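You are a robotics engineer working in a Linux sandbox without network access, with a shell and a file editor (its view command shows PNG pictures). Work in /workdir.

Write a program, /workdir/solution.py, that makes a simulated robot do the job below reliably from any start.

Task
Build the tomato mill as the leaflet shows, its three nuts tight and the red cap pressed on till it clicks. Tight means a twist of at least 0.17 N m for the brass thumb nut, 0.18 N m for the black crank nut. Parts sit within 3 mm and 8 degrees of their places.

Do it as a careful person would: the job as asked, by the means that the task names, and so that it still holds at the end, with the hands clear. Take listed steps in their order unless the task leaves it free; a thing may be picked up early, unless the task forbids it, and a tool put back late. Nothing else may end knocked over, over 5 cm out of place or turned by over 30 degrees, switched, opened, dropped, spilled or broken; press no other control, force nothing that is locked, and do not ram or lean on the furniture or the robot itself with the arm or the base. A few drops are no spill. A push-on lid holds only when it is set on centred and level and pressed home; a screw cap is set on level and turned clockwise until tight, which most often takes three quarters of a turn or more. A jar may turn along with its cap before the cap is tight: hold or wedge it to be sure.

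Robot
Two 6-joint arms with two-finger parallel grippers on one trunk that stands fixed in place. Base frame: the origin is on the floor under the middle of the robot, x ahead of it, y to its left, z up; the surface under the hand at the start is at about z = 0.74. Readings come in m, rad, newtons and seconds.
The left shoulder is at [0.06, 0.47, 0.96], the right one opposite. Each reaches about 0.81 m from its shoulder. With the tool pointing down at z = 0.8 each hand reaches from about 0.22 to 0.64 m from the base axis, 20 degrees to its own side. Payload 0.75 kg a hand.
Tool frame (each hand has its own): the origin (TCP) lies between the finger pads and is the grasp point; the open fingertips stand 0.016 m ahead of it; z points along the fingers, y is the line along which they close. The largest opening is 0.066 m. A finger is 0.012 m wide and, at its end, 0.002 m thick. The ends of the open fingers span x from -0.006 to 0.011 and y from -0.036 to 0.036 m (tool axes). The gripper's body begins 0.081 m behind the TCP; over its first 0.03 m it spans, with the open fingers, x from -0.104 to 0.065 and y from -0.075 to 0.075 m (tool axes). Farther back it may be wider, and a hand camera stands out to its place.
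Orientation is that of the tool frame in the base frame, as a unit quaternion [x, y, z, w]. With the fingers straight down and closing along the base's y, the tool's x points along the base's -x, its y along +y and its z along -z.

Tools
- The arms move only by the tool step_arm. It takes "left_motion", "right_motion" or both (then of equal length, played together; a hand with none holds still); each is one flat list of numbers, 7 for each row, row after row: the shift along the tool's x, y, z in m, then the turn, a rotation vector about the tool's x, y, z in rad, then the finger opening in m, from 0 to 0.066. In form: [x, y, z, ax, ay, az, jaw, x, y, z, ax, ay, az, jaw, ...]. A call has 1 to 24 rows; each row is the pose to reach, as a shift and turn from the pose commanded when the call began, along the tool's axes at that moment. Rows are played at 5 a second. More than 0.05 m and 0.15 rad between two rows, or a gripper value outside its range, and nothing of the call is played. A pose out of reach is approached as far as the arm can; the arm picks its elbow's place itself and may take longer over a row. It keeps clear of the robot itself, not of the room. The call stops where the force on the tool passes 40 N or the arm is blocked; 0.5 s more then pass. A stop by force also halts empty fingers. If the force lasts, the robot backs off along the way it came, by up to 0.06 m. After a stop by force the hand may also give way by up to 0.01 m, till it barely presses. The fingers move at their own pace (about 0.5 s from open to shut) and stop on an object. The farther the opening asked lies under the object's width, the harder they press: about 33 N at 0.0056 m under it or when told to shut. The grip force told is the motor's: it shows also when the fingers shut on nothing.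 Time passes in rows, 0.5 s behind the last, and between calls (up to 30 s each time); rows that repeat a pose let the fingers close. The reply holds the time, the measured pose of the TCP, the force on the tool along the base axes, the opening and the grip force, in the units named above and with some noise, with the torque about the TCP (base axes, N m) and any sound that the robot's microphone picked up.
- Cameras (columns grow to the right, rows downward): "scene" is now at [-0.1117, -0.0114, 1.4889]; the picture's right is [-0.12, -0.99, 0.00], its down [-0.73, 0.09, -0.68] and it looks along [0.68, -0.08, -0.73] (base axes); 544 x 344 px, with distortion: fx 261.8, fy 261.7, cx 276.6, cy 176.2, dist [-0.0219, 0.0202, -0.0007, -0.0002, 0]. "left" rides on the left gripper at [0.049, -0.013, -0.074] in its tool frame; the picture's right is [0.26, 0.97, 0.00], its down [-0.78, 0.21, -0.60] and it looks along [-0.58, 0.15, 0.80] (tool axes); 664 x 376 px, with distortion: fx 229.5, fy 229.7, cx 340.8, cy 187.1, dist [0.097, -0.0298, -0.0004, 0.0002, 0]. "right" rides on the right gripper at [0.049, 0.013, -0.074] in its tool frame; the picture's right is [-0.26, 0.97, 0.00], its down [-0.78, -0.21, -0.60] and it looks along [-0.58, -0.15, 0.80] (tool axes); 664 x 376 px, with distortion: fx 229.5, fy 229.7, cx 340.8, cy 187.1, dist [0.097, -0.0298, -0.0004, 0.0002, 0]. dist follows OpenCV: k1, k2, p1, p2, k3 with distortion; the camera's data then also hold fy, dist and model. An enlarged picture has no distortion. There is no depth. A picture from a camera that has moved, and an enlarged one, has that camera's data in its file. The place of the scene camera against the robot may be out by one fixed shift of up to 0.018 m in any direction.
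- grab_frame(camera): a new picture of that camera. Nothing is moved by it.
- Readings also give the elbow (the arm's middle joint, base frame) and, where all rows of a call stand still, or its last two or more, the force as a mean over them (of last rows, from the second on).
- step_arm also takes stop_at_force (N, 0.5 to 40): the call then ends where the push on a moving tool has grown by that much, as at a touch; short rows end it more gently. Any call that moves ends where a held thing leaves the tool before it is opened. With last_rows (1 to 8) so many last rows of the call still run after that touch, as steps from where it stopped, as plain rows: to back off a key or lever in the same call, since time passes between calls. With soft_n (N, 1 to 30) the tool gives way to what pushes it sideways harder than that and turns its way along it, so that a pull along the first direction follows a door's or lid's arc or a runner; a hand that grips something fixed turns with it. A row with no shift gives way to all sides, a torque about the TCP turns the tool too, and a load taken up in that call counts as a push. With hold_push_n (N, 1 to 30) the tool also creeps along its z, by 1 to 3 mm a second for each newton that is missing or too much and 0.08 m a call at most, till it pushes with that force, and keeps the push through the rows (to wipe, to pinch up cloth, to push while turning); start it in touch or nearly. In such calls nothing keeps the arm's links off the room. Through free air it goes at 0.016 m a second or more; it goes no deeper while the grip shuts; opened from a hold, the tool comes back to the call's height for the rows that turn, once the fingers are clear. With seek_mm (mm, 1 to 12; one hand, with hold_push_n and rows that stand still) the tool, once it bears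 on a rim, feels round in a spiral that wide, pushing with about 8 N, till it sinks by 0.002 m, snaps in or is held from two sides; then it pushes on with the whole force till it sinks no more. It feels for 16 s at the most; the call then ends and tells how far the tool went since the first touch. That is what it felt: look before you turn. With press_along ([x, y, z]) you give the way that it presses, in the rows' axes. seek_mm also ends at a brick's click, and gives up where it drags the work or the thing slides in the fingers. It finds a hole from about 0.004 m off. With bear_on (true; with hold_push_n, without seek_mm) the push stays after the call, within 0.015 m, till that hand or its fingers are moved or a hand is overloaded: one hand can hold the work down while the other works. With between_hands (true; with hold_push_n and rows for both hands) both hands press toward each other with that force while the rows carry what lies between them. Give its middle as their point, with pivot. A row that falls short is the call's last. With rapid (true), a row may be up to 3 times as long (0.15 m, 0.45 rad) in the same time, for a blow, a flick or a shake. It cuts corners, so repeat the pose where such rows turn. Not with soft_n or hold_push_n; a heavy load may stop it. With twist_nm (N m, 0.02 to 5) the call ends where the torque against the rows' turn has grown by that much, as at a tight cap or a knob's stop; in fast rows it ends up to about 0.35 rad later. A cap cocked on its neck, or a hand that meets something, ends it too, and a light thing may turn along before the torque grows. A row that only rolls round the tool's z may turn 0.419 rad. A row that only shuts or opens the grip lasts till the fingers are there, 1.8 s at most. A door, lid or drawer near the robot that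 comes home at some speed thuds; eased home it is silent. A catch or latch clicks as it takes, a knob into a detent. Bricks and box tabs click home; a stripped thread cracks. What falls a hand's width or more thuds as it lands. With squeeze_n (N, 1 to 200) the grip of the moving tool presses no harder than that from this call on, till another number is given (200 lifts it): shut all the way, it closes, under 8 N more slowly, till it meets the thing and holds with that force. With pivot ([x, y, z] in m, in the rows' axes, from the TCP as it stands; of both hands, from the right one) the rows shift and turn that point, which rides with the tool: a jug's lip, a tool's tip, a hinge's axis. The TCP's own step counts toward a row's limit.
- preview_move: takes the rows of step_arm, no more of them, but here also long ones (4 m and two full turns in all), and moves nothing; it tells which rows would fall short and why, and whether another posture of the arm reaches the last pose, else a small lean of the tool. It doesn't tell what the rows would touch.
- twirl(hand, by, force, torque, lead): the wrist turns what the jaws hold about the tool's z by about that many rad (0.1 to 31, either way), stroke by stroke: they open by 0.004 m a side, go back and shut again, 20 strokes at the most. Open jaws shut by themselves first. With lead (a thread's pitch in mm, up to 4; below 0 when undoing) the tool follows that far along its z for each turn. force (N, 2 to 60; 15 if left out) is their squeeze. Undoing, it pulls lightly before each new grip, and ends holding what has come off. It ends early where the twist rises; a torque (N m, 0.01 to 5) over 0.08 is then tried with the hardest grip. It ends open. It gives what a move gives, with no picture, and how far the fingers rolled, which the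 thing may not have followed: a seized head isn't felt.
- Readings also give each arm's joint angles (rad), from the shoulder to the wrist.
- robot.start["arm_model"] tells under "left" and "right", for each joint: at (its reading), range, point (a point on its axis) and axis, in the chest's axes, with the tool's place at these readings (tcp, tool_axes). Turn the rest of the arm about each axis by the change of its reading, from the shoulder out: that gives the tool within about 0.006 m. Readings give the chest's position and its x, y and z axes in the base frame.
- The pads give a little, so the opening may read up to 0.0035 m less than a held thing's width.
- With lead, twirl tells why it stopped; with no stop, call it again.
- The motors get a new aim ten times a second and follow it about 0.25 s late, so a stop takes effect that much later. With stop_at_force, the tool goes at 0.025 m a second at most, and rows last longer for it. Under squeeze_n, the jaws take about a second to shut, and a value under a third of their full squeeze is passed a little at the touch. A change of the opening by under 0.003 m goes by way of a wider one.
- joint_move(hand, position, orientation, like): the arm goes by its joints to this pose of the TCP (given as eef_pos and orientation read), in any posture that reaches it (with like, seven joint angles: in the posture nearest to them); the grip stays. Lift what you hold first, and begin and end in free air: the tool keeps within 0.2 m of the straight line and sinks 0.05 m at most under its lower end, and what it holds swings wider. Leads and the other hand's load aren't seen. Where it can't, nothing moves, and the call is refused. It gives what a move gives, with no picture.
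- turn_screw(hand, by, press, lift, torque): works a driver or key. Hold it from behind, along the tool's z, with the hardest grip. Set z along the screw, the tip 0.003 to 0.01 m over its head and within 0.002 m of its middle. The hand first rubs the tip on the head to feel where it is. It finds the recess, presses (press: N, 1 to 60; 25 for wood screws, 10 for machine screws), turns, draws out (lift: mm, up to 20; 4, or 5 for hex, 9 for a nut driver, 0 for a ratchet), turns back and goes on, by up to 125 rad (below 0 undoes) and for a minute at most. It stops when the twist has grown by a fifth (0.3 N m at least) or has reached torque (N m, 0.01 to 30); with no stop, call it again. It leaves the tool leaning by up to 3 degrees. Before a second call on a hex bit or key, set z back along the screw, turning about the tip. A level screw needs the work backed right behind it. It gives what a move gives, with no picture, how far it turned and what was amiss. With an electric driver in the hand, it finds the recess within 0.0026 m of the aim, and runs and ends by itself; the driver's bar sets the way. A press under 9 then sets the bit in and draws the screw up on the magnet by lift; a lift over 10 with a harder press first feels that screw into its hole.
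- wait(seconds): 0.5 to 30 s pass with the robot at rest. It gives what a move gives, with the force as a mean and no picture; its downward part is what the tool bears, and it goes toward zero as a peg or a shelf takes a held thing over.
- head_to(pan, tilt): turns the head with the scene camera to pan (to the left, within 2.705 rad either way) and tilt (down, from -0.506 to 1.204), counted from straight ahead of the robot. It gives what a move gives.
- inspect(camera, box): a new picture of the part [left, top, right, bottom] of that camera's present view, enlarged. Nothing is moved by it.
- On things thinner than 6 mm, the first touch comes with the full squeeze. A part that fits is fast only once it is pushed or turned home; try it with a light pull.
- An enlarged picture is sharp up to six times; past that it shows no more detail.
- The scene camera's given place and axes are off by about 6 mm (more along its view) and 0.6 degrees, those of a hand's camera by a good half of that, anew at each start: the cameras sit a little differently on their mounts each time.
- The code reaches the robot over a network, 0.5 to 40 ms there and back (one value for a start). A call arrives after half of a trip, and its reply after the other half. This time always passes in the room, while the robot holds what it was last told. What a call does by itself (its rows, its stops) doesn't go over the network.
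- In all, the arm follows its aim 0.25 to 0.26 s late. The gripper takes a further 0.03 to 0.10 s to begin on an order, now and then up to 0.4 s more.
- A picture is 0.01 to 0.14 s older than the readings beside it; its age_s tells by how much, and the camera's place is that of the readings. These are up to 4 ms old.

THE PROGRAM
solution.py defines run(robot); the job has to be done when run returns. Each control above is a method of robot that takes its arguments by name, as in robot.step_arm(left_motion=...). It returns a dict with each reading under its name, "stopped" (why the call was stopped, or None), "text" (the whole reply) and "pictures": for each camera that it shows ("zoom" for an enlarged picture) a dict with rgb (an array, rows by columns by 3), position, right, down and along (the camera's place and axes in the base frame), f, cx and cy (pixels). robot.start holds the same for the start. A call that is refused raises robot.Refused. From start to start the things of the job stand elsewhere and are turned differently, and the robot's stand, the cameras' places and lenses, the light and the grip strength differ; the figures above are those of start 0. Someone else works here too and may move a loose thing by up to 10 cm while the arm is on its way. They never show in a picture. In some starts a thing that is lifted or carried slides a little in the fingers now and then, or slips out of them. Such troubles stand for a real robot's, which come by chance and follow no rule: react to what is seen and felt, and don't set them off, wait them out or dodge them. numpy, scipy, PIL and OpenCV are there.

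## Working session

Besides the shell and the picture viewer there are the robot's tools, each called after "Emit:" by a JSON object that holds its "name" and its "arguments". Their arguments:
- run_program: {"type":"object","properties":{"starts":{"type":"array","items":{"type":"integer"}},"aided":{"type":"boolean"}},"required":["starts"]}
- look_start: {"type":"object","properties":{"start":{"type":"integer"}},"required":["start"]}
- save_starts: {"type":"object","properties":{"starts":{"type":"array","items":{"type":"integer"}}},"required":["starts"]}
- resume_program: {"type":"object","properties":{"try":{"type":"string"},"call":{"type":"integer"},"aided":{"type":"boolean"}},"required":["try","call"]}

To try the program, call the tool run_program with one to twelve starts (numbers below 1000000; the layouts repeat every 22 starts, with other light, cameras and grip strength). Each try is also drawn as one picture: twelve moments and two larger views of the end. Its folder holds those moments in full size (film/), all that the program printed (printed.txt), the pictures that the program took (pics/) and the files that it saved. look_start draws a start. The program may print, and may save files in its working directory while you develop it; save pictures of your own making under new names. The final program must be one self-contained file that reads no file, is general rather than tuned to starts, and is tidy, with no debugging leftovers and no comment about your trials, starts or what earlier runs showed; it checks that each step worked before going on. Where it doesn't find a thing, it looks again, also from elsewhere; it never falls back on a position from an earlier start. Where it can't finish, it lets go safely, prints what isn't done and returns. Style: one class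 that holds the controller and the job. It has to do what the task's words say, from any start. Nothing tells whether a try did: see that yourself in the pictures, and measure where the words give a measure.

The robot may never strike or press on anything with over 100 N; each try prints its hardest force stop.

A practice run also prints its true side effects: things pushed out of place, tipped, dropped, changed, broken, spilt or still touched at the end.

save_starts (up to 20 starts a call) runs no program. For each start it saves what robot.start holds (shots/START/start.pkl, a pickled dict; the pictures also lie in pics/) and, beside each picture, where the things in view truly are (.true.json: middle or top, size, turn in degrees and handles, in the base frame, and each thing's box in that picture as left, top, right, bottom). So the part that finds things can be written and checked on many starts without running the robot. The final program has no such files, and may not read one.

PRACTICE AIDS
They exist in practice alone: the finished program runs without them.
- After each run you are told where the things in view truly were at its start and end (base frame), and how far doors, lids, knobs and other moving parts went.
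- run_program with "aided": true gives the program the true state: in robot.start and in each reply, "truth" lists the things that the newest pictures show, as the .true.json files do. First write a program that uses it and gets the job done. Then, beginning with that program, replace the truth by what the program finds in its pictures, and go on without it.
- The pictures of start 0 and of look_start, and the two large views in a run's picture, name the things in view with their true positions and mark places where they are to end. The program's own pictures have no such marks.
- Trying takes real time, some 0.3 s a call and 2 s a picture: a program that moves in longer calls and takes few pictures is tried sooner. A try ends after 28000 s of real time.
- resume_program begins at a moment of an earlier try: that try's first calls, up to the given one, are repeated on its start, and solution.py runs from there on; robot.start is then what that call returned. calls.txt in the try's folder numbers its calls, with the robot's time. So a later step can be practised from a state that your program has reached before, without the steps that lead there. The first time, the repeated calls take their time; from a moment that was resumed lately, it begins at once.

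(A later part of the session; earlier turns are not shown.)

```bash
cd /workdir; cat src/h_look.py
```

```text
    # ------------------------------------------------------------ looking

    def middle(self, part):
        return middle_of(part.kind, part.pose)

    def screens_for(self, picture, part):
        """The picture's screens and the parts that may stand between its camera and this part."""
        eye, found = picture.eye[:3, 3], list(picture.screens)
        for other in self.parts.values():
            if other is not part and other.pose is not None and gap_to_line(
                    self.middle(other), eye, self.middle(part)) < girth(part.kind) + girth(other.kind):
                found.append((other.shape, other.pose))
        return found

    def observe(self, picture, part, slips=(0,)):
        """Measures a part in a picture and refines the estimate; None if too little of it can show.

        slips: covariances, from the likeliest on, of what may have happened to the part unseen."""
        pivot = self.middle(part)
        H = self.sensitivity(picture, pivot, part)
        bodies, screens = [(part.shape, part.pose)], self.screens_for(picture, part)
        prior, enough = H @ self.covariance @ H.T + SHAPE_DOUBT, 14
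        if np.trace(prior[:3, :3]) > (2.5 * MM) ** 2 or len(slips) > 1:
            enough = np.clip(0.25 * len(outline(picture, bodies, margin=-2000)[0]), 10, 60)
        if len(outline(picture, bodies, screens)[0]) < enough:
            return None
        prior += depth_doubt(part.kind, pivot - picture.eye[:3, 3])
        priors = [prior + H[:, part.slot] @ (slip + np.zeros((6, 6))) @ H[:, part.slot].T for slip in slips]
        fits = [match(picture, bodies, pivot, prior, screens) for prior in priors]
        i = np.argmax([merit(*pair) for pair in zip(fits, priors)] - 0.03 * np.arange(len(fits)))
        if fits[i].share < LEAST_SHARE or surprise(fits[i], priors[i]) > 30:
            return False
        self.covariance[part.slot, part.slot] += slips[i]
        self.absorb(H, priors[i], fits[i])
        return True

    def observe_all(self, picture):
        for part in sorted(self.lying(), key=lambda part: -KINDS[part.kind].radius):
            self.observe(picture, part)

    def groups(self):
        """The parts of the mill that may slide as one, and those that may turn as one, with their doubts."""
        mill = [part for part in self.lying() if part.mounted]
        turning = [part for part in mill if part.kind in ('rotor', 'crank', 'black', 'grip', 'cap')]
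        return [(parts, doubt) for parts, doubt in ((mill, MILL_SLIP), (turning, CRANK_TURN)) if parts]

    def move_group(self, parts, move, doubt):
        """Notes a common move of parts, about the first one's origin, and the doubt about it."""
        origin, G = parts[0].pose[:3, 3], np.zeros((len(self.covariance), 6))
        for part in parts:
            part.pose = nudged(part.pose, move, origin)
            G[part.slot] = lever(origin, part.pose[:3, 3])
        self.covariance += G @ doubt @ G.T

    def jostle(self):
        """Allows for the little that a touch may have moved the mill and turned its crank."""
        for parts, doubt in self.groups():
            self.move_group(parts, np.zeros(6), doubt / 50)

    def track(self, picture, parts, doubt):
        """Lets a group of parts follow a larger move, if a picture shows that they have made one."""
        bodies, names = [(part.shape, part.pose) for part in parts], [part.name for part in parts]
        screens = picture.screens + [(part.shape, part.pose) for part in self.parts.values()
                                     if part.name not in names and part.pose is not None and (part.hand or part.mounted)]
        seen = outline(picture, bodies, screens)[0]
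        if len(seen) < 80:
            return
        pivot = seen.mean(axis=0)
        H = self.sensitivity(picture, pivot, parts[0])
        A, prior = H[:, parts[0].slot], H @ self.covariance @ H.T + 4 * SHAPE_DOUBT
        still, wide = merit(match(picture, bodies, pivot, prior, screens, 1), prior), prior + A @ doubt @ A.T
        if still < 0.72:
            moved = match(picture, bodies, pivot, wide, screens)
            if merit(moved, wide) > max(still + 0.08, LEAST_SHARE):
                self.move_group(parts, doubt @ A.T @ np.linalg.solve(wide, moved.move), doubt / 10)

    def observe_mill(self, picture):
        for parts, doubt in self.groups():
            self.track(picture, parts, doubt)
        for part in self.lying():
            if part.mounted:
                self.observe(picture, part)

    def lock_on(self, picture):
        """Matches all parts as one, for a camera whose place is known only roughly."""
        pivot = on_plane(picture, picture.centre, TABLE)
        H = self.sensitivity(picture, pivot)
        prior, bodies = H @ self.covariance @ H.T + HEAD_DOUBT, [(part.shape, part.pose) for part in self.lying()]
        eye, fits = picture.eye, []
        for roll in (-0.09, -0.045, 0, 0.045, 0.09):
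            turn = np.r_[0, 0, 0, roll * eye[:3, 2]]
            for score, by in slide(picture, [(shape, nudged(T, turn, pivot)) for shape, T in bodies], 90,
                                   picture.screens, 2):
                fits.append((score, turn + np.r_[eye[:3, :2] @ by * norm(pivot - eye[:3, 3]) / picture.f, 0, 0, 0]))
        fits = [fit([picture], bodies, pivot, prior, picture.screens, (20, 12, 8, 6, 4, 3), start)
                for _, start in sorted(fits, key=lambda pair: -pair[0])[:5]]
        found = max(fits, key=lambda found: found.share * found.count ** 0.3, default=None)
        if found and found.share > 0.3:
            blunt = np.linalg.inv(np.linalg.inv(found.information) + spread(3, 3, 3, 0.7, 0.7, 0.7))
            self.absorb(H, prior, found._replace(information=blunt))
            return True
        return False

    def find_mount(self, hand, pictures):
        """Measures where a hand's camera sits against its fingers."""
        mount, bodies = camera_mount(hand), [(fingers(self.arms[hand].opening), np.eye(4))]
        for picture in pictures:
            picture.eye = mount
        prior, pivot = spread(3, 3, 3, 0.3, 0.3, 0.3), mount[:3, 3]
        starts = [np.r_[mount[:3, :3] @ np.r_[by * 0.09 / picture.f, depth], 0, 0, 0]
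                  for picture in pictures[:3] for _, by in slide(picture, bodies, 25, count=1)
                  for depth in (-0.005, 0, 0.005)]
        best = max((fit(pictures, bodies, pivot, prior, (), (8, 6, 4, 3, 2), start) for start in starts),
                   key=lambda found: found.share)
        self.arms[hand].mount = inv(nudged(np.eye(4), best.move, pivot)) @ mount
        return best.share

    def tie(self, part, support, doubt):
        """Lets a part share the errors of the part that it sits on."""
        A = lever(support.pose[:3, 3], part.pose[:3, 3])
        self.covariance[part.slot] = A @ self.covariance[support.slot]
        self.covariance[:, part.slot] = self.covariance[:, support.slot] @ A.T
        self.covariance[part.slot, part.slot] += doubt

    def lay(self, part, T, doubt):
        """Notes that a part stands on the table at about the pose T, give or take doubt (mm)."""
        part.pose = pose(rot_z(heading(T[:3, 0])), [*T[:2, 3], TABLE])
        self.forget(part.slot, spread(doubt, doubt, 0.2, 0.1, 0.1, min(doubt, 4) if KINDS[part.kind].turn else 0.1))

    def sorted_out(self, picture):
        """The picture sorted by colour, with the known parts struck out."""
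        picture.screens += [(part.shape, part.pose) for part in self.lying()]
        sort_colours(picture)
        return picture

    def scan_table(self):
        """Enlarged head pictures that cover the table."""
        self.read(self.robot.head_to(pan=0.0, tilt=0.87))
        self.overview = self.snap('scene')
        return [self.sorted_out(self.snap('scene', np.array([0.47, y, TABLE]), 0.22)) for y in (0.36, 0.0, -0.38)]

    def discover(self, part, pictures):
        """Searches colour-sorted pictures for a part and takes it into the estimate."""
        found = spot(pictures, part.kind)
        if found is None or found[2] < LEAST_SCORE:
            return False
        self.lay(part, found[0], 30)
        for picture in pictures:
            picture.unexplained &= ~covered(picture, [(part.shape, part.pose)])
        H = self.sensitivity(found[1], self.middle(part), part)
        self.absorb(H, H @ self.covariance @ H.T + SHAPE_DOUBT,
                    Fit(np.zeros(6), np.linalg.inv(spread(3, 3, 3, 2, 2, 2)), 1, 1))
        return True

    def survey(self):
        """Finds the parts with the head, then learns both arms' errors by looking at them from all over."""
        for hand in SIDE:
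            self.follow(hand, [self.arms[hand].q, PARKED])
        tiles = self.scan_table()
        for part in sorted(self.parts.values(), key=lambda part: -KINDS[part.kind].radius):
            self.discover(part, tiles)
        pictures = []
        for hand, arm in self.arms.items():
            seen = []
            for place, *angles in SURVEY:
                self.follow(hand, [arm.q, self.joints(hand, pointing(hand, place * np.array([1, SIDE[hand], 1]), *angles))])
                seen.append(self.snap(hand))
            self.follow(hand, [arm.q, PARKED])
            self.find_mount(hand, seen)
            locked = 0
            for picture in (seen[i] for i in (6, 3, 4, 5, 2, 1, 0)):
                locked += locked < 3 and self.lock_on(self.placed(picture))
                if locked:
                    self.observe_all(picture)
            pictures += seen
            self.loosen(hand)
        # A second pass, from the first one's result, is free of its errors of linearisation.
        for arm in self.arms.values():
            self.forget(arm.slot, np.diag(np.diag(ARM_DOUBT) * np.r_[[0.1] * 6, [1] * 18]))
        for part in self.lying():
            self.lay(part, part.pose, 3)
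        for picture in pictures:
            self.observe_all(picture)
        sort_colours(self.placed(self.overview))
        self.furniture.append(leaflet_block(self.overview))

    def close_up(self, hand, part, margin=0.012):
        return self.snap(hand, self.middle(part), girth(part.kind) + margin)

    def look_at(self, hand, part, margin=0.012):
        """Measures a part in an enlarged picture of a hand's camera."""
        return self.observe(self.close_up(hand, part, margin), part)

    def search_views(self):
        """Pictures to search in: those of the head, then those of each hand from all over the table."""
        for hand in SIDE:
            self.park(hand)
        yield self.scan_table()
        for hand in SIDE:
            for place, *angles in SURVEY[1:]:
                self.travel(hand, pointing(hand, place * np.array([1, SIDE[hand], 1]), *angles))
                yield [self.sorted_out(self.snap(hand))]
            self.park(hand)

    def regain(self, part):
        """Finds a part again, anywhere on the table; one that is not there may still be on the mill."""
        last, part.pose = part.pose, None
        if any(self.discover(part, pictures) for pictures in self.search_views()):
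            part.mounted = False
        elif part.mounted:
            part.pose = last
        else:
            raise Trouble('the %s is nowhere to be seen' % part.name)
```

```bash
cd /workdir; cat src/i_plan.py
```

```text
    # ------------------------------------------------------------ planning

    def balls(self, hand, q, opening, load=None):
        """Balls (x, y, z, radius) that cover an arm from the elbow on, and a load given in the tool's frame."""
        finger = FINGER_BALLS + [0, opening / 2, 0, 0]
        balls = np.vstack([finger, finger * [1, -1, 1, 1], BODY_BALLS] + [load] * (load is not None))
        elbow, wrist = chain(hand, q)[2][2:4]
        return np.vstack([np.c_[apply(self.tool(hand, q), balls[:, :3]), balls[:, 3]],
                          np.c_[np.linspace(wrist, elbow, 7), np.full(7, 0.045)]])

    def obstacles(self, without=None, site=None):
        """Kind and pose of all parts but one; with a site, as they will be when that one's turn comes."""
        poses = {part.name: part.pose for part in self.parts.values() if part is not without and part.pose is not None}
        if site is not None:
            names = list(PARTS)
            poses.update({name: site @ shift(built_place(name)) for name in names[:names.index(without.name)]
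                          if not self.parts[name].mounted})
        return [(PARTS[name], T) for name, T in poses.items()]

    def clearance(self, hand, path, opening, obstacles, load=None, other=None):
        """For each posture of a path, the gap between the arm and the room, the obstacles and other balls."""
        balls = np.array([self.balls(hand, q, opening, load) for q in path])
        P, r = balls[..., :3].reshape(-1, 3), balls[..., 3].ravel()
        gap = np.min([distance(shape, P) for shape in self.furniture] + [P[:, 2] - TABLE], axis=0) - r
        for kind, T in obstacles:
            near = norm(P - middle_of(kind, T)) - r < girth(kind) + 0.04
            if near.any():
                gap[near] = np.minimum(gap[near], distance(SHAPES[kind], apply(inv(T), P[near])) - r[near])
        near = np.zeros(len(P), bool) if other is None else norm(P - other[-10, :3]) < 0.3
        if near.any():
            gap[near] = np.minimum(gap[near], (norm(P[near, None] - other[:, :3]) - other[:, 3]).min(axis=1) - r[near])
        return (gap * nimbleness(r)).reshape(len(path), -1).min(axis=1)

    def route(self, hand, goal):
        """The corners of a clear way through joint space from where the arm is to the goal."""
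        arm = self.arms[hand]
        load, other = None, self.balls(OTHER[hand], self.arms[OTHER[hand]].q, self.arms[OTHER[hand]].opening)
        if arm.held:
            load = part_balls(arm.held.shape)
            load[:, :3] = apply(arm.held.in_hand, load[:, :3])

        def raised(q, k):
            return q + k * (RAISED - q) * [0, 1, 1, 1, 1, 0]

        random = np.random.default_rng(0)
        options = [[]] + [[raised(arm.q, a), raised(goal, b)] for a, b in product((0.3, 0.6, 1.0), repeat=2)]
        options += [[raised(q, random.uniform(0, 1)) + random.normal(0, [0.15, 0.15, 0.15, 0.2, 0.3, 0.6])
                     for q in (arm.q, goal)] for _ in range(40)]
        best = np.inf, None
        for count, vias in enumerate(options):
            if best[0] < 0.2 + 0.03 * count:
                break
            corners = [arm.q] + [np.clip(q, JOINT_LOW, JOINT_HIGH) for q in vias] + [goal]
            path = [arm.q] + self.in_steps(hand, corners, 0.018)
            gaps = self.clearance(hand, path, arm.opening, self.obstacles(arm.held), load, other)
            steps = np.arange(len(path))
            wanted = np.minimum(0.03, np.minimum(gaps[0] + 0.003 * steps, gaps[-1] + 0.003 * steps[::-1]))
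            cost = 0.003 * len(path) + np.sum((np.maximum(wanted - gaps, 0) / 0.012) ** 2)
            if cost < best[0] and np.all(gaps > np.minimum(wanted, 0.012) - 0.006):
                best = cost, corners
        if best[1] is None:
            raise Trouble('the %s arm finds no clear way' % hand)
        return best[1]

    def ease(self, hand, places, ways, height):
        """Postures and their cost for each place of a part and each of the grasps ways.

        The hand has to come from the stand-off and to hold the part at the given height above its place."""
        T = places[..., None, :, :] @ np.array([grasp.pose for grasp in ways])
        T = np.stack([T, backed(T), shift(height * Z) @ T], axis=-3)
        offsets, flex, base, tip, _ = np.split(self.arms[hand].error, ERROR_GROUPS)
        paths = inverse(hand, shift(-base) @ T @ shift(-tip)) - offsets - flex * joint_loads(hand, RAISED)
        return paths, posture_cost(paths).max(axis=-1)

    def crowding(self, hand, path, opening, obstacles, kind, T):
        """The cost of the room that a hand lacks along a path that begins at a part with the pose T."""
        gap = self.clearance(hand, path[:1], opening, [(kind, T)] + obstacles)[0]
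        if gap > 0.003:
            gap = min(gap, self.clearance(hand, path[1:], opening, obstacles).min())
        return np.interp(gap, (0.003, 0.005, 0.007, 0.015), (12, 8, 1, 0)) if gap > 0.003 else np.inf

    def best_place(self, hand, grasp, kind, places, paths, costs, obstacles):
        """The cost and the pose of that one of a part's like poses at which a grasp works best."""
        least, place = np.inf, None
        for i in np.argsort(costs):
            if costs[i] < least - 0.1:
                cost = costs[i] + self.crowding(hand, paths[i], grasp.opening, obstacles, kind, places[i])
                least, place = (cost, places[i]) if cost < least else (least, place)
        return least, place

    def fitters(self, part):
        """The hands that may mount a part: one of them has to hold the crank against the black nut."""
        return [self.worker] if part.kind == 'black' else list(SIDE)

    def transfer(self, part, source, target, final, obstacles):
        """The best way for one hand to carry a part to a place on the table or, if final, in the mill; or None."""
        ways, period = [grasp for grasp in grasps(part.kind) if grasp.final or not final], KINDS[part.kind].turn
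        ends, options, best = (source @ spins(period), target @ spins(period * final)), [], None
        for hand in self.fitters(part) if final else SIDE:
            eased = (self.ease(hand, ends[0], ways, LIFT),
                     self.ease(hand, ends[1], ways, SEATS[part.name].clear * MM if final else LIFT))
            options += [(grasp.cost + sum(cost[:, i].min() for _, cost in eased), hand, grasp,
                         [(paths[:, i], cost[:, i]) for paths, cost in eased]) for i, grasp in enumerate(ways)]
        for hope, hand, grasp, eased in sorted(options, key=lambda option: option[0]):
            if hope >= (best.cost - 0.2 if best else np.inf):
                break
            second, end = self.best_place(hand, grasp, part.kind, ends[1], *eased[1], obstacles)
            if end is not None:
                first, start = self.best_place(hand, grasp, part.kind, ends[0], *eased[0], obstacles)
                if grasp.cost + first + second < (best.cost if best else np.inf):
                    best = Transfer(grasp.cost + first + second, hand,
                                    grasp._replace(pose=inv(source) @ start @ grasp.pose),
                                    inv(target) @ end @ inv(start) @ source)
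        return best

    def gap_to(self, part, a, b):
        """How far a part's footprint lies from the stretches between the points a and b."""
        points = np.linspace(*spine(part.kind, part.pose), 7)
        return np.min([gap_to_line(p, a, b) for p in points], axis=0) - KINDS[part.kind].half_width

    def stand_sweep(self, goals):
        """The stand's spine at some moments of its way to one or many goals."""
        now = self.parts['stand'].pose
        return [spine('stand', now + t * (goals - now)) for t in np.linspace(0, 1, 5)]

    def in_the_way(self, part, goals):
        """Whether a part lies where the stand has to pass, or too near its goal to be taken from there."""
        sweep = self.stand_sweep(goals)
        gaps = [self.gap_to(part, a, b) - KINDS['stand'].half_width for a, b in sweep]
        moves = norm(sweep[0][0] - sweep[-1][0]) + norm(sweep[0][1] - sweep[-1][1]) > 0.012
        return moves & (np.min(gaps, axis=0) < 0.012)

    def choose_site(self):
        """The pose for the stand, within the arms' reach from above, that takes the least work to get to."""
        now = self.parts['stand'].pose
        sites = np.array([shift([x, y, 0]) @ now @ spin(a) for x in np.arange(-26, 9) * 0.01
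                          for y in np.arange(-30, 31) * 0.01 for a in np.arange(-10, 11) * 0.1])
        sites = sites[(workability(sites) > 0.016) & (np.min(spine('stand', sites), axis=0)[:, 0] > 0.27)]
        work = sum(norm((sites - now) @ [s * STUD * MM, 0, 0, 1]) for s in (1, -1)) / 0.1
        moves = {}
        for part, name in product(self.lying(), SEATS):
            if name == part.name or part.kind == PARTS[name] == 'brass':
                gain = HAND * np.sin(min(0.6, max(grasp.tilt for grasp in grasps(part.kind) if grasp.final)))
                need = []
                for hand in SIDE:
                    serves = norm((sites @ np.r_[built_place(name), 1] - np.r_[shoulder(hand), 1])[:, :2]) < 0.54 + gain
                    far = norm((part.pose[:3, 3] - shoulder(hand))[:2])
                    need.append(np.where(serves, (far > 0.575 + gain) + 2.5 * (far > 0.72), 9))
                moves[part.name, name] = np.maximum(np.min(need, axis=0), self.in_the_way(part, sites))
        first, second = (name for name in SEATS if PARTS[name] == 'brass')
        work += sum(count for (name, _), count in moves.items() if PARTS[name] != 'brass')
        work += np.minimum(moves[first, first] + moves[second, second], moves[first, second] + moves[second, first])
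        return sites[work.argmin()]

    def mounting(self, part, source, site):
        """The best way to mount a part from a pose on the table, once its turn has come; or None."""
        goal = self.seat(part) if self.parts[SEATS[part.name].support].mounted else site @ shift(built_place(part.name))
        return self.transfer(part, source, goal, True, self.obstacles(part, site))

    def free_spots(self, part):
        """Places on the table that have room for a part, however it is turned, and the room to spare."""
        radius = KINDS[part.kind].radius + KINDS[part.kind].middle
        spots = np.array([shift([x, y, TABLE]) for x in np.arange(0.215 + radius, 0.62, 0.025)
                          for y in np.arange(-0.6, 0.57, 0.025)])
        room = np.min([distance(shape, spots[:, :3, 3] + 0.01 * Z) for shape in self.furniture]
                      + [gap_to_line(spots[:, :2, 3], *spine(other.kind, other.pose)) - KINDS[other.kind].half_width
                         for other in self.lying() if other is not part], axis=0) - radius
        return spots[room > 0.012], room[room > 0.012]

    def choose_rest(self, hand):
        """A place on the table, best the one it came from, where a part can be stood as it is held."""
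        part = self.arms[hand].held
        places = np.vstack([part.source[None], *(self.free_spots(part)[0][:, None] @ spins(np.pi / 4))])
        places = places[places[:, 2, 3] < TABLE + 0.005]
        grasp = Grasp(inv(part.in_hand), 0, self.arms[hand].opening + 0.018, 0, False, 0)
        paths, costs = self.ease(hand, places, [grasp], LIFT)
        costs = costs[:, 0] + 10 * norm((places - part.source)[:, :2, 3])
        place = self.best_place(hand, grasp, part.kind, places, paths[:, 0], costs, self.obstacles(part))[1]
        if place is None:
            raise Trouble('there is no place to put the %s down' % part.name)
        return place

    def choose_spot(self, part, site):
        """A move to a free place on the table, from which the part can be mounted or at least passed on."""
        kind, seat = KINDS[part.kind], SEATS[part.name]
        radius, (spots, room) = kind.radius + kind.middle, self.free_spots(part)
        new = np.min([norm(spots[:, :2, 3] - p[:2]) for p in [part.pose[:3, 3]] + part.visited], axis=0) > 0.037
        spots, room = spots[new], room[new]
        swept = np.min([gap_to_line(spots[:, :2, 3], a, b) for a, b in self.stand_sweep(site)], axis=0)
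        swept = swept < KINDS['stand'].half_width + radius + 0.02
        ways, seats = grasps(part.kind), site @ shift(built_place(part.name)) @ spins(kind.turn)
        now, later = self.obstacles(part), self.obstacles(part, site)
        give, take, detour = [], [], []
        for hand in SIDE:
            there = self.ease(hand, spots[:, None] @ spins(np.pi / 4), ways, LIFT)[1].min(axis=1)
            there += [grasp.cost for grasp in ways]
            give.append((there + self.ease(hand, part.pose @ spins(kind.turn), ways, LIFT)[1].min(axis=0)).min(axis=1))
            paths, costs = self.ease(hand, seats, ways, seat.clear * MM)
            mount = [self.best_place(hand, grasp, part.kind, seats, paths[:, i], costs[:, i], later)[0]
                     if grasp.final and hand in self.fitters(part) else np.inf for i, grasp in enumerate(ways)]
            take.append((there + mount).min(axis=1) + np.where(swept, np.inf, 0))
            detour.append(10 + min(mount) + np.minimum(3 * there.min(axis=1), 10)
                          + 10 * norm(spots[:, :2, 3] - shoulder(hand)[:2]))
        detour = np.min(detour, axis=0)
        extra = 2 * np.maximum(0, 1 - room / 0.04) + 2 * norm(spots[:, :2, 3] - part.pose[:2, 3])
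        hope = np.min(give, axis=0) + np.minimum(np.min(take, axis=0), detour) + extra
        best, tried = (np.inf, None, None), []
        for i in np.argsort(hope):
            if hope[i] + 0.3 * len(tried) >= best[0] or len(tried) == 30:
                break
            if all(norm(spots[i, :3, 3] - other) > 0.03 for other in tried):
                tried.append(spots[i, :3, 3])
                first = self.transfer(part, part.pose, spots[i], False, now)
                if first:
                    second = not swept[i] and self.mounting(part, spots[i] @ first.turn, site)
                    cost = first.cost + (second.cost if second else detour[i]) + extra[i]
                    best = (cost, first, spots[i] @ first.turn) if cost < best[0] else best
        return best

    def choose_drag(self, site):
        """The best next pull on one of the stand's posts toward a site: hand, grasp and the shift."""
        stand, best = self.parts['stand'], (np.inf, None)
        for s in (1, -1):
            post = shift([s * STUD * MM, 0, 0])
            left = ((site - stand.pose) @ post)[:3, 3]
            by = left * min(1.0, 0.1 / (norm(left) + 1e-9))
            ways = [Grasp(post @ pinch((0, 0, height), azimuth, tilt, depth=10), 0.0148, 0.036, tilt, False,
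                          (height - 45) / 50 + (tilt - 0.75) ** 2)
                    for height in (50, 75) for azimuth in np.arange(24) * np.pi / 12 for tilt in (0.65, 0.8, 0.95)]
            places = np.array([shift(t * by) @ stand.pose for t in (0, 0.33, 0.67, 1.1)])
            for hand in SIDE:
                paths, costs = self.ease(hand, places, ways, 0)
                costs = costs.max(axis=0) + [grasp.cost for grasp in ways] - 8 * norm(left) / max(
                    norm((site - stand.pose) @ [k * STUD * MM, 0, 0, 1]) for k in (1, -1))
                for i in np.argsort(costs):
                    if costs[i] < best[0]:
                        cost = costs[i] + self.crowding(hand, np.vstack(paths[:, i, :2]), ways[i].opening,
                                                        self.obstacles(stand), 'stand', stand.pose)
                        best = (cost, (hand, ways[i], by)) if cost < best[0] else best
        if best[1] is None:
            raise Trouble('no hand can pull the stand')
        return best[1]

    def swept(self, hand, q):
        """An arm's balls for each of the rolls through which it can turn a nut."""
        return np.array([self.balls(hand, np.r_[q[:5], SIDE[hand] * roll], NUT_OPENING) for roll in ROLLS])

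    def choose_hold(self, worker, q):
        """A grasp on the crank's pin for the other hand, and the rolls that it leaves to the worker at q."""
        hand, crank, swept = OTHER[worker], self.parts['crank'], self.swept(worker, q)
        ways = [Grasp(pinch((PIN, 0, 28), azimuth, tilt, depth=10) @ spin(flip), 0.0089, 0.028, tilt, False, 0)
                for azimuth, tilt, flip in product(np.arange(36) * np.pi / 18, np.arange(0.8, 1.6, 0.12), (0, np.pi))]
        paths, costs = self.ease(hand, crank.pose, ways, 0)
        best = np.inf, None
        for i in np.argsort(costs):
            if costs[i] + 3 >= best[0]:
                break
            balls = np.vstack([self.balls(hand, posture, ways[i].opening) for posture in paths[i, :2]])
            gaps = (norm(swept[:, :, None, :3] - balls[:, :3]) - swept[..., 3:] - balls[:, 3]).min(axis=(1, 2))
            blocked = np.r_[-1, np.flatnonzero(gaps < 0.014), len(ROLLS)]
            k = np.diff(blocked).argmax()
            free = ROLLS[blocked[k] + 1:blocked[k + 1]]
            if len(free) > 5:
                cost = costs[i] + 16 / np.ptp(free) + self.crowding(
                    hand, paths[i, :2], ways[i].opening, self.obstacles(crank), 'crank', crank.pose)
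                best = (cost, (ways[i], free[[0, -1]])) if cost < best[0] else best
        return best[1]

    def choose_lookout(self, hand, part):
        """A posture from which a free hand's camera sees a part on the mill from the side."""
        worker, sight = OTHER[hand], unit(np.array([-0.42, -0.11 * SIDE[hand], 0.9]))
        aimed = pose(rot(unit(np.cross(sight, Z)) * angle(sight, Z))) @ shift(-self.arms[hand].mount[:3, 3])
        ways = list(product(np.arange(24) * np.pi / 12, (0.3, 0.45, 0.6), (0.25, 0.3, 0.35)))
        focus = self.seat(part)[:3, 3] + [0, 0, SEATS[part.name].entry * MM + KINDS[part.kind].height / 2 - 0.02]
        eyes = np.array([shift(focus) @ pose(rot_z(bearing) @ rot_y(np.pi / 2 + dip)) @ shift(-far * Z)
                         for bearing, dip, far in ways])
        postures = inverse(hand, eyes[:, None] @ spins(np.pi / 6) @ aimed)
        costs = posture_cost(postures) + np.array([[3 * dip + 10 * far] for _, dip, far in ways])
        other = self.balls(worker, self.arms[worker].q, OPEN)
        if part.kind == 'brass':
            other = np.vstack([*self.swept(worker, self.arms[worker].q)[::2, 2 * len(FINGER_BALLS):], other])
        best = np.inf, None
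        for i in np.argsort(costs.min(axis=1)):
            q, cost = postures[i, costs[i].argmin()], costs[i].min()
            if cost < best[0] and self.clearance(hand, [q], OPEN, self.obstacles(), other=other)[0] > 0.05:
                view = self.placed(SimpleNamespace(camera=worker, arms={worker: (self.arms[worker].q, self.arms[worker].opening)},
                                                   f=400, centre=np.zeros(2), size=np.zeros(2)))
                view.eye = eyes[i]
                shown, whole = (len(outline(view, [(part.shape, part.pose)], screens, margin=-2000)[0])
                                for screens in (self.screens_for(view, part), []))
                cost += 6 * (1 - shown / max(whole, 1))
                best = (cost, q) if cost < best[0] else best
        return best[1]
```

```bash
cd /workdir; cat src/j_move.py src/m_job.py
```

```text
    # ------------------------------------------------------------ moving

    def aim_for(self, hand, q, way, push=np.zeros(3)):
        """The aim that brings the joints to the readings q: it lies beyond by the sag and the friction."""
        return q + (np.c_[self.loads(hand, q, push), np.ones(6), way] * self.arms[hand].drive).sum(axis=1)

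    def play(self, hand, path, learn=True):
        """Leads a hand through a list of joint readings."""
        arm = self.arms[hand]
        aims, last, way = [arm.aim], arm.q, np.zeros(6)
        for q in path:
            if q is not last:
                way = np.sign(q - last) * (np.abs(q - last) > 2e-4)
            last, aim = q, self.aim_for(hand, q, way)
            step = twist(forward(hand, aims[-1]), forward(hand, aim))
            aims += list(np.linspace(aims[-1], aim, int(max(norm(step[:3]) / 0.046, norm(step[3:]) / 0.14)) + 2)[1:])
        first, reply = arm.q, self.send(hand, aims[1:])
        if learn and not reply['stopped']:
            self.learn_drive(hand, way, np.abs(arm.q - first) < 4e-4)
        return reply

    def send(self, hand, aims, **options):
        """Plays one row for each aim of the joints."""
        arm = self.arms[hand]
        for i in range(0, len(aims), 24):
            back = inv(forward(hand, arm.aim))
            steps = [back @ forward(hand, aim) for aim in aims[i:i + 24]]
            rows = [float(value) for T in steps for value in (*T[:3, 3], *rotvec(T[:3, :3]), arm.jaw)]
            reply = self.read(self.robot.step_arm(**{hand + '_motion': rows}, **options))
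            arm.aim = arm.q if reply['stopped'] else aims[i:i + 24][-1]
            if reply['stopped']:
                break
        return reply

    def learn_drive(self, hand, way, stuck):
        """Refines each moved joint's sag and friction from how far it came to rest short of its aim."""
        arm = self.arms[hand]
        terms = np.c_[self.loads(hand, arm.q), np.ones(6), way]
        lag = arm.aim - arm.q + way * stuck * 1.5e-3
        for j in np.flatnonzero(way):
            doubt = arm.drive_doubt[j] + DRIVE_DRIFT
            gain = doubt @ terms[j] / (terms[j] @ doubt @ terms[j] + DRIVE_NOISE[j] ** 2)
            arm.drive[j] += gain * (lag[j] - terms[j] @ arm.drive[j])
            arm.drive_doubt[j] = doubt - np.outer(gain, terms[j] @ doubt)
        arm.drive[:, 2] = np.clip(arm.drive[:, 2], 0, 0.025)

    def in_steps(self, hand, corners, pace):
        """Joint readings along straight joint moves between corners, with the tool at most pace apart."""
        path = []
        for a, b in zip(corners, corners[1:]):
            T = [forward(hand, q) for q in np.linspace(a, b, 4)]
            steps = np.array([twist(A, B) for A, B in zip(T, T[1:])])
            path += list(np.linspace(a, b, int(3 * max(norm(steps[:, :3]).max() / pace,
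                                                       norm(steps[:, 3:]).max() / 0.13)) + 2)[1:])
        return path

    def unhindered(self, hand, reply):
        if reply['stopped']:
            raise Trouble('the %s arm was stopped: %s' % (hand, reply['stopped']))
        return reply

    def run_through(self, hand, path, learn=True):
        """Plays a path that should meet nothing."""
        return self.unhindered(hand, self.play(hand, path + path[-1:], learn))

    def follow(self, hand, corners):
        self.run_through(hand, self.in_steps(hand, corners, 0.025 if self.arms[hand].held else 0.04))

    def reachable(self, hand, T):
        q = self.joints(hand, T)
        if q is None:
            raise Trouble('the %s arm cannot reach %s' % (hand, T[:3, 3].round(3)))
        return q

    def travel(self, hand, goal):
        """Takes the tool to a pose by a planned way, with the other arm out of the way."""
        self.follow(hand, self.route(hand, self.reachable(hand, goal)))

    def park(self, hand):
        if np.abs(self.arms[hand].q - PARKED).max() > 0.1:
            self.follow(hand, self.route(hand, PARKED))

    def line(self, hand, goal, pace):
        """Joint readings that lead the tool straight to a pose."""
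        start = self.tool(hand)
        way = twist(start, goal)
        count = int(max(norm(way[:3]) / pace, norm(way[3:]) / 0.08)) + 1
        return [self.reachable(hand, nudged(start, way * (i + 1) / count)) for i in range(count)]

    def glide(self, hand, goal, pace=0.01, learn=True):
        return self.run_through(hand, self.line(hand, goal, pace), learn)

    def loosen(self, hand):
        """Rocks every joint a little, which teaches the controller their friction."""
        for sign in (1, 1, -1, -1, 1, -1):
            self.play(hand, [self.arms[hand].q + sign * 0.008 * np.array([1, 1, -1, 1, 1, 1])] * 2)

    def miss(self, hand, goal, points):
        """How far the tool is off a goal, in units of the finest steps, and how the joints change that.

        It is counted at points given in the tool's frame, and as a turn."""
        T = self.tool(hand)
        A = np.vstack([lever(T[:3, 3], p)[:3] / FINE[:3, None] / len(points) ** 0.5 for p in apply(T, points)]
                      + [np.eye(6)[3:] / FINE[3:, None]])
        return A @ twist(T, goal), A @ jacobian(hand, self.arms[hand].q + self.arms[hand].error[:6])

    def correction(self, hand, goal, points):
        """Joint readings nearer to a goal; small errors are left to the wrist, which sticks the least."""
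        miss, J = self.miss(hand, goal, points)
        options = []
        for large in product((0, 1), repeat=3):
            used = J * [*large, 1, 1, 1]
            step = np.linalg.solve(used.T @ used + 400 * np.eye(6), used.T @ miss)
            options.append((norm(miss - used @ step) ** 2 + 2.5 * sum(large), self.arms[hand].q + step))
        return min(options, key=lambda option: option[0])[1]

    def settle(self, hand, goal, slack, points=(PADS,)):
        """Brings the tool to a nearby pose in free air, within slack times the finest steps it can make."""
        for _ in range(8):
            if np.abs(self.miss(hand, goal, points)[0]).max() < slack:
                return
            self.run_through(hand, [self.correction(hand, goal, points)])

    def steer(self, hand, goals, points, step=np.zeros(6)):
        """The aims of the large joints go on by a step, and the wrist leads the tool through nearby goals."""
        arm, aims = self.arms[hand], []
        last = arm.q
        for goal in goals:
            miss, J = self.miss(hand, goal, points)
            q = arm.q + step + np.r_[0, 0, 0, np.linalg.solve(J[:, 3:].T @ J[:, 3:] + 400 * np.eye(3), J[:, 3:].T @ miss)]
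            aims.append(np.r_[(arm.aim + step)[:3], self.aim_for(hand, q, np.clip((q - last) / 0.002, -1, 1))[3:]])
            last = q
        return self.unhindered(hand, self.send(hand, aims))

    def relax(self, hand):
        """Takes the push out of an arm."""
        self.play(hand, [self.arms[hand].q] * 2, learn=False)

    def roll(self, hand, to, jaw, pace=0.41, **options):
        """Sets the fingers, then turns only the last joint, clockwise as the angle rises."""
        arm = self.arms[hand]
        arm.jaw, to = jaw, SIDE[hand] * to
        rolls = np.linspace(arm.aim[5], to, int(abs(to - arm.aim[5]) / pace) + 2)
        return self.send(hand, [np.r_[arm.aim[:5], roll] for roll in rolls], **options)

    def set_jaw(self, hand, opening):
        self.arms[hand].jaw = float(np.clip(opening, 0, OPEN))
        return self.send(hand, [self.arms[hand].aim])
    # ------------------------------------------------------------ the job

    def move_aside(self, part, site):
        """Moves a part to a better place on the table, if there is a way to."""
        _, plan, spot = self.choose_spot(part, site)
        if plan:
            part.visited.append(part.pose[:3, 3])
            self.pick(part, plan.hand, plan.grasp)
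            self.put_down(plan.hand, spot, plan.grasp.opening)
        return plan is not None

    def drag_stand(self, site):
        """Pulls the stand some way toward a site by one of its posts."""
        stand = self.parts['stand']
        hand, grasp, by = self.choose_drag(site)
        self.park(OTHER[hand])
        self.take_hold(stand, hand, grasp)
        post = apply(stand.pose @ grasp.pose, PADS)
        moved = self.haul(hand, by)
        self.set_jaw(hand, grasp.opening)
        # The far post stays about where it was.
        lever_arm = 2 * (post - stand.pose[:3, 3])
        turn = wrap(heading(lever_arm + moved) - heading(lever_arm))
        self.lay(stand, nudged(stand.pose, np.r_[moved, 0, 0, turn], post), 8)
        self.withdraw(hand)
        if not self.observe(self.snap(hand), stand):
            raise Astray(stand, 'is not where it was pulled to')

    def handy(self, part, site):
        plan = self.mounting(part, part.pose, site)
        return plan is not None and plan.cost < 8

    def share_out(self, site):
        """Settles who turns the black nut; the crank will point to the other hand. Gives the site so turned."""
        stand, (one, two) = self.parts['stand'], (part for part in self.parts.values() if part.kind == 'brass')
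        self.worker = min(SIDE, key=lambda hand: max(norm((site[:3, 3] - shoulder(hand))[:2]), 0.54)
                          + 0.001 * norm(self.parts['black nut'].pose[:3, 3] - shoulder(hand)))
        if site[1, 0] * SIDE[self.worker] < 0:
            site, stand.pose = site @ spin(np.pi), stand.pose @ spin(np.pi)
        # Each stud gets the brass nut that lies nearer to its side.
        if (one.pose - two.pose)[1, 3] * site[1, 0] < 0:
            one.pose, two.pose, one.slot, two.slot = two.pose, one.pose, two.slot, one.slot
        return site

    def make_room(self, site):
        """Moves aside what lies in the stand's way to a site, or could not be mounted from where it lies."""
        loose = [part for part in self.lying() if part.kind != 'stand']
        for _ in range(3):
            loose = [part for part in loose if self.in_the_way(part, site) or not self.handy(part, site)]
            for part in sorted(loose, key=lambda part: not self.in_the_way(part, site)):
                if len(part.visited) < 3:
                    self.move_aside(part, site)

    def lay_out(self):
        """Brings the stand within the arms' reach, and each part to where it can be mounted from."""
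        stand = self.parts['stand']
        site = self.share_out(self.choose_site())
        for drags in range(10):
            off = max(norm((stand.pose - site) @ [s * STUD * MM, 0, 0, 1]) for s in (1, -1))
            if workability(stand.pose) > 0.002 and off < 0.02 + 0.01 * drags:
                self.make_room(self.share_out(stand.pose))
                stand.mounted = True
                return
            if not drags or any(self.in_the_way(part, site) for part in self.lying() if part is not stand):
                self.make_room(site)
            self.drag_stand(site)
        raise Trouble('the stand does not come within reach')

    def fetch(self, part):
        """Takes a part in a grasp that it can be mounted with, by way of the table if need be."""
        site = self.parts['stand'].pose
        for moves in range(4):
            plan = self.mounting(part, part.pose, site)
            if plan and (plan.cost < 10 or moves):
                self.pick(part, plan.hand, plan.grasp)
                return plan
            if not self.move_aside(part, site):
                break
        raise Trouble('there is no way to bring the %s to the mill' % part.name)

    def fit_nut(self, part):
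        """Screws on a nut, or goes on with that; against the black one the other hand holds the crank by its pin."""
        crank = self.parts['crank']
        if not part.mounted:
            part.fitter = self.fetch(part).hand
        hand, other = part.fitter, OTHER[part.fitter]
        place = self.seat(part)[:3, 3] + NUT_GRASP * Z
        q = self.reachable(hand, pointing(hand, place))
        hold, rolls = self.choose_hold(hand, q) if part.kind == 'black' else (None, ROLLS[[0, -1]])
        first = pointing(hand, place, roll=SIDE[hand] * (rolls[0] + 0.15))
        if part.mounted:
            self.park(other)
            self.set_jaw(hand, NUT_OPENING)
            self.travel(hand, backed(first))
            self.observe_mill(self.snap(hand))
            self.glide(hand, self.over_nut(hand, part), 0.005)
        else:
            self.insert(hand, self.approach(hand, spin(heading((inv(self.seat(part)) @ first @ part.in_hand)[:3, 0]))))
        if hold:
            self.take_hold(crank, other, hold)
        holding = self.tool(other)
        if not part.mounted:
            self.start_nut(hand, rolls)
        self.screw(part, hand, rolls)
        if hold:
            self.settle(other, holding, 4)
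            self.set_jaw(other, hold.opening)
            self.withdraw(other)
            self.move_group([crank], np.zeros(6), spread(0.3, 0.3, 0.5, 1, 1.5, 2))
        self.withdraw(hand)

    def mount(self, part):
        """Puts a part into its place and makes sure that it is there."""
        if part.kind in ('brass', 'black'):
            self.fit_nut(part)
        else:
            plan = self.fetch(part)
            self.insert(plan.hand, self.approach(plan.hand, plan.turn))
            if part.kind == 'cap' and not self.press(plan.hand):
                raise Trouble('the cap does not click')
            self.release(plan.hand, plan.grasp.opening)
            self.withdraw(plan.hand)
        if not self.sits(part):
            raise Trouble('the %s does not sit in its place' % part.name)

    def crank_angle(self):
        return wrap(heading(self.parts['crank'].pose[:3, 0]) - heading(self.parts['stand'].pose[:3, 0]), np.pi)

    def align_crank(self):
        """Turns the crank by its grip till it lies along the bridge again."""
        grip = self.parts['grip']
        for _ in range(5):
            if abs(self.crank_angle()) < 0.06:
                return
            turn = np.r_[0, 0, 0, 0, 0, np.clip(-self.crank_angle(), -0.35, 0.35)]
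            goal = nudged(grip.pose, turn, self.parts['crank'].pose[:3, 3])
            plan = self.transfer(grip, grip.pose, goal, False, self.obstacles(grip))
            if plan is None:
                break
            self.park(OTHER[plan.hand])
            self.take_hold(grip, plan.hand, plan.grasp)
            goal = shift((goal - grip.pose)[:3, 3]) @ self.tool(plan.hand)
            self.glide(plan.hand, goal, 0.003)
            self.settle(plan.hand, goal, 4)
            self.set_jaw(plan.hand, plan.grasp.opening)
            self.move_group(self.groups()[1][0], turn, CRANK_TURN / 10)
            self.withdraw(plan.hand)
            self.observe_mill(self.snap(plan.hand))
        raise Trouble('the crank does not come to lie along the bridge')

    def back_off(self, hand):
        """Brings a hand into free air; what it still carries goes back onto the table."""
        arm = self.arms[hand]
        part = arm.held
        if np.abs(arm.q - PARKED).max() < 0.1:
            return
        self.relax(hand)
        if part and arm.opening > 0.001:
            if norm((part.pose - self.seat(part))[:2, 3]) < 0.02 and self.parts[SEATS[part.name].support].mounted:
                rise = SEATS[part.name].clear * MM - self.height(part)
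                self.glide(hand, shift(max(rise, 0) * Z) @ self.tool(hand), 0.005)
            self.park(OTHER[hand])
            self.put_down(hand, self.choose_rest(hand), arm.opening + 0.018)
        else:
            if part:
                part.hand, part.pose, arm.held = None, None, None
            self.set_jaw(hand, arm.opening + 0.015 * (arm.jaw == 0))
            if self.clearance(hand, [arm.q], arm.opening, self.obstacles())[0] < 0.03:
                self.withdraw(hand)

    def persist(self, step, *args):
        """Does a step; after a trouble the hands get clear, what is lost is found, and the step begins anew."""
        astray = None
        for attempt in range(5):
            try:
                if attempt:
                    for hand in sorted(SIDE, key=lambda hand: bool(self.arms[hand].held)):
                        self.back_off(hand)
                for part in self.parts.values():
                    if part.pose is None or part is astray:
                        self.regain(part)
                return step(*args)
            except Trouble as trouble:
                print('Trouble:', trouble)
                astray, last = getattr(trouble, 'part', None), trouble
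        raise last

    def build(self):
        self.survey()
        self.persist(self.lay_out)
        for name in SEATS:
            self.persist(self.mount, self.parts[name])
        self.persist(self.align_crank)
        for hand in SIDE:
            self.park(hand)
```

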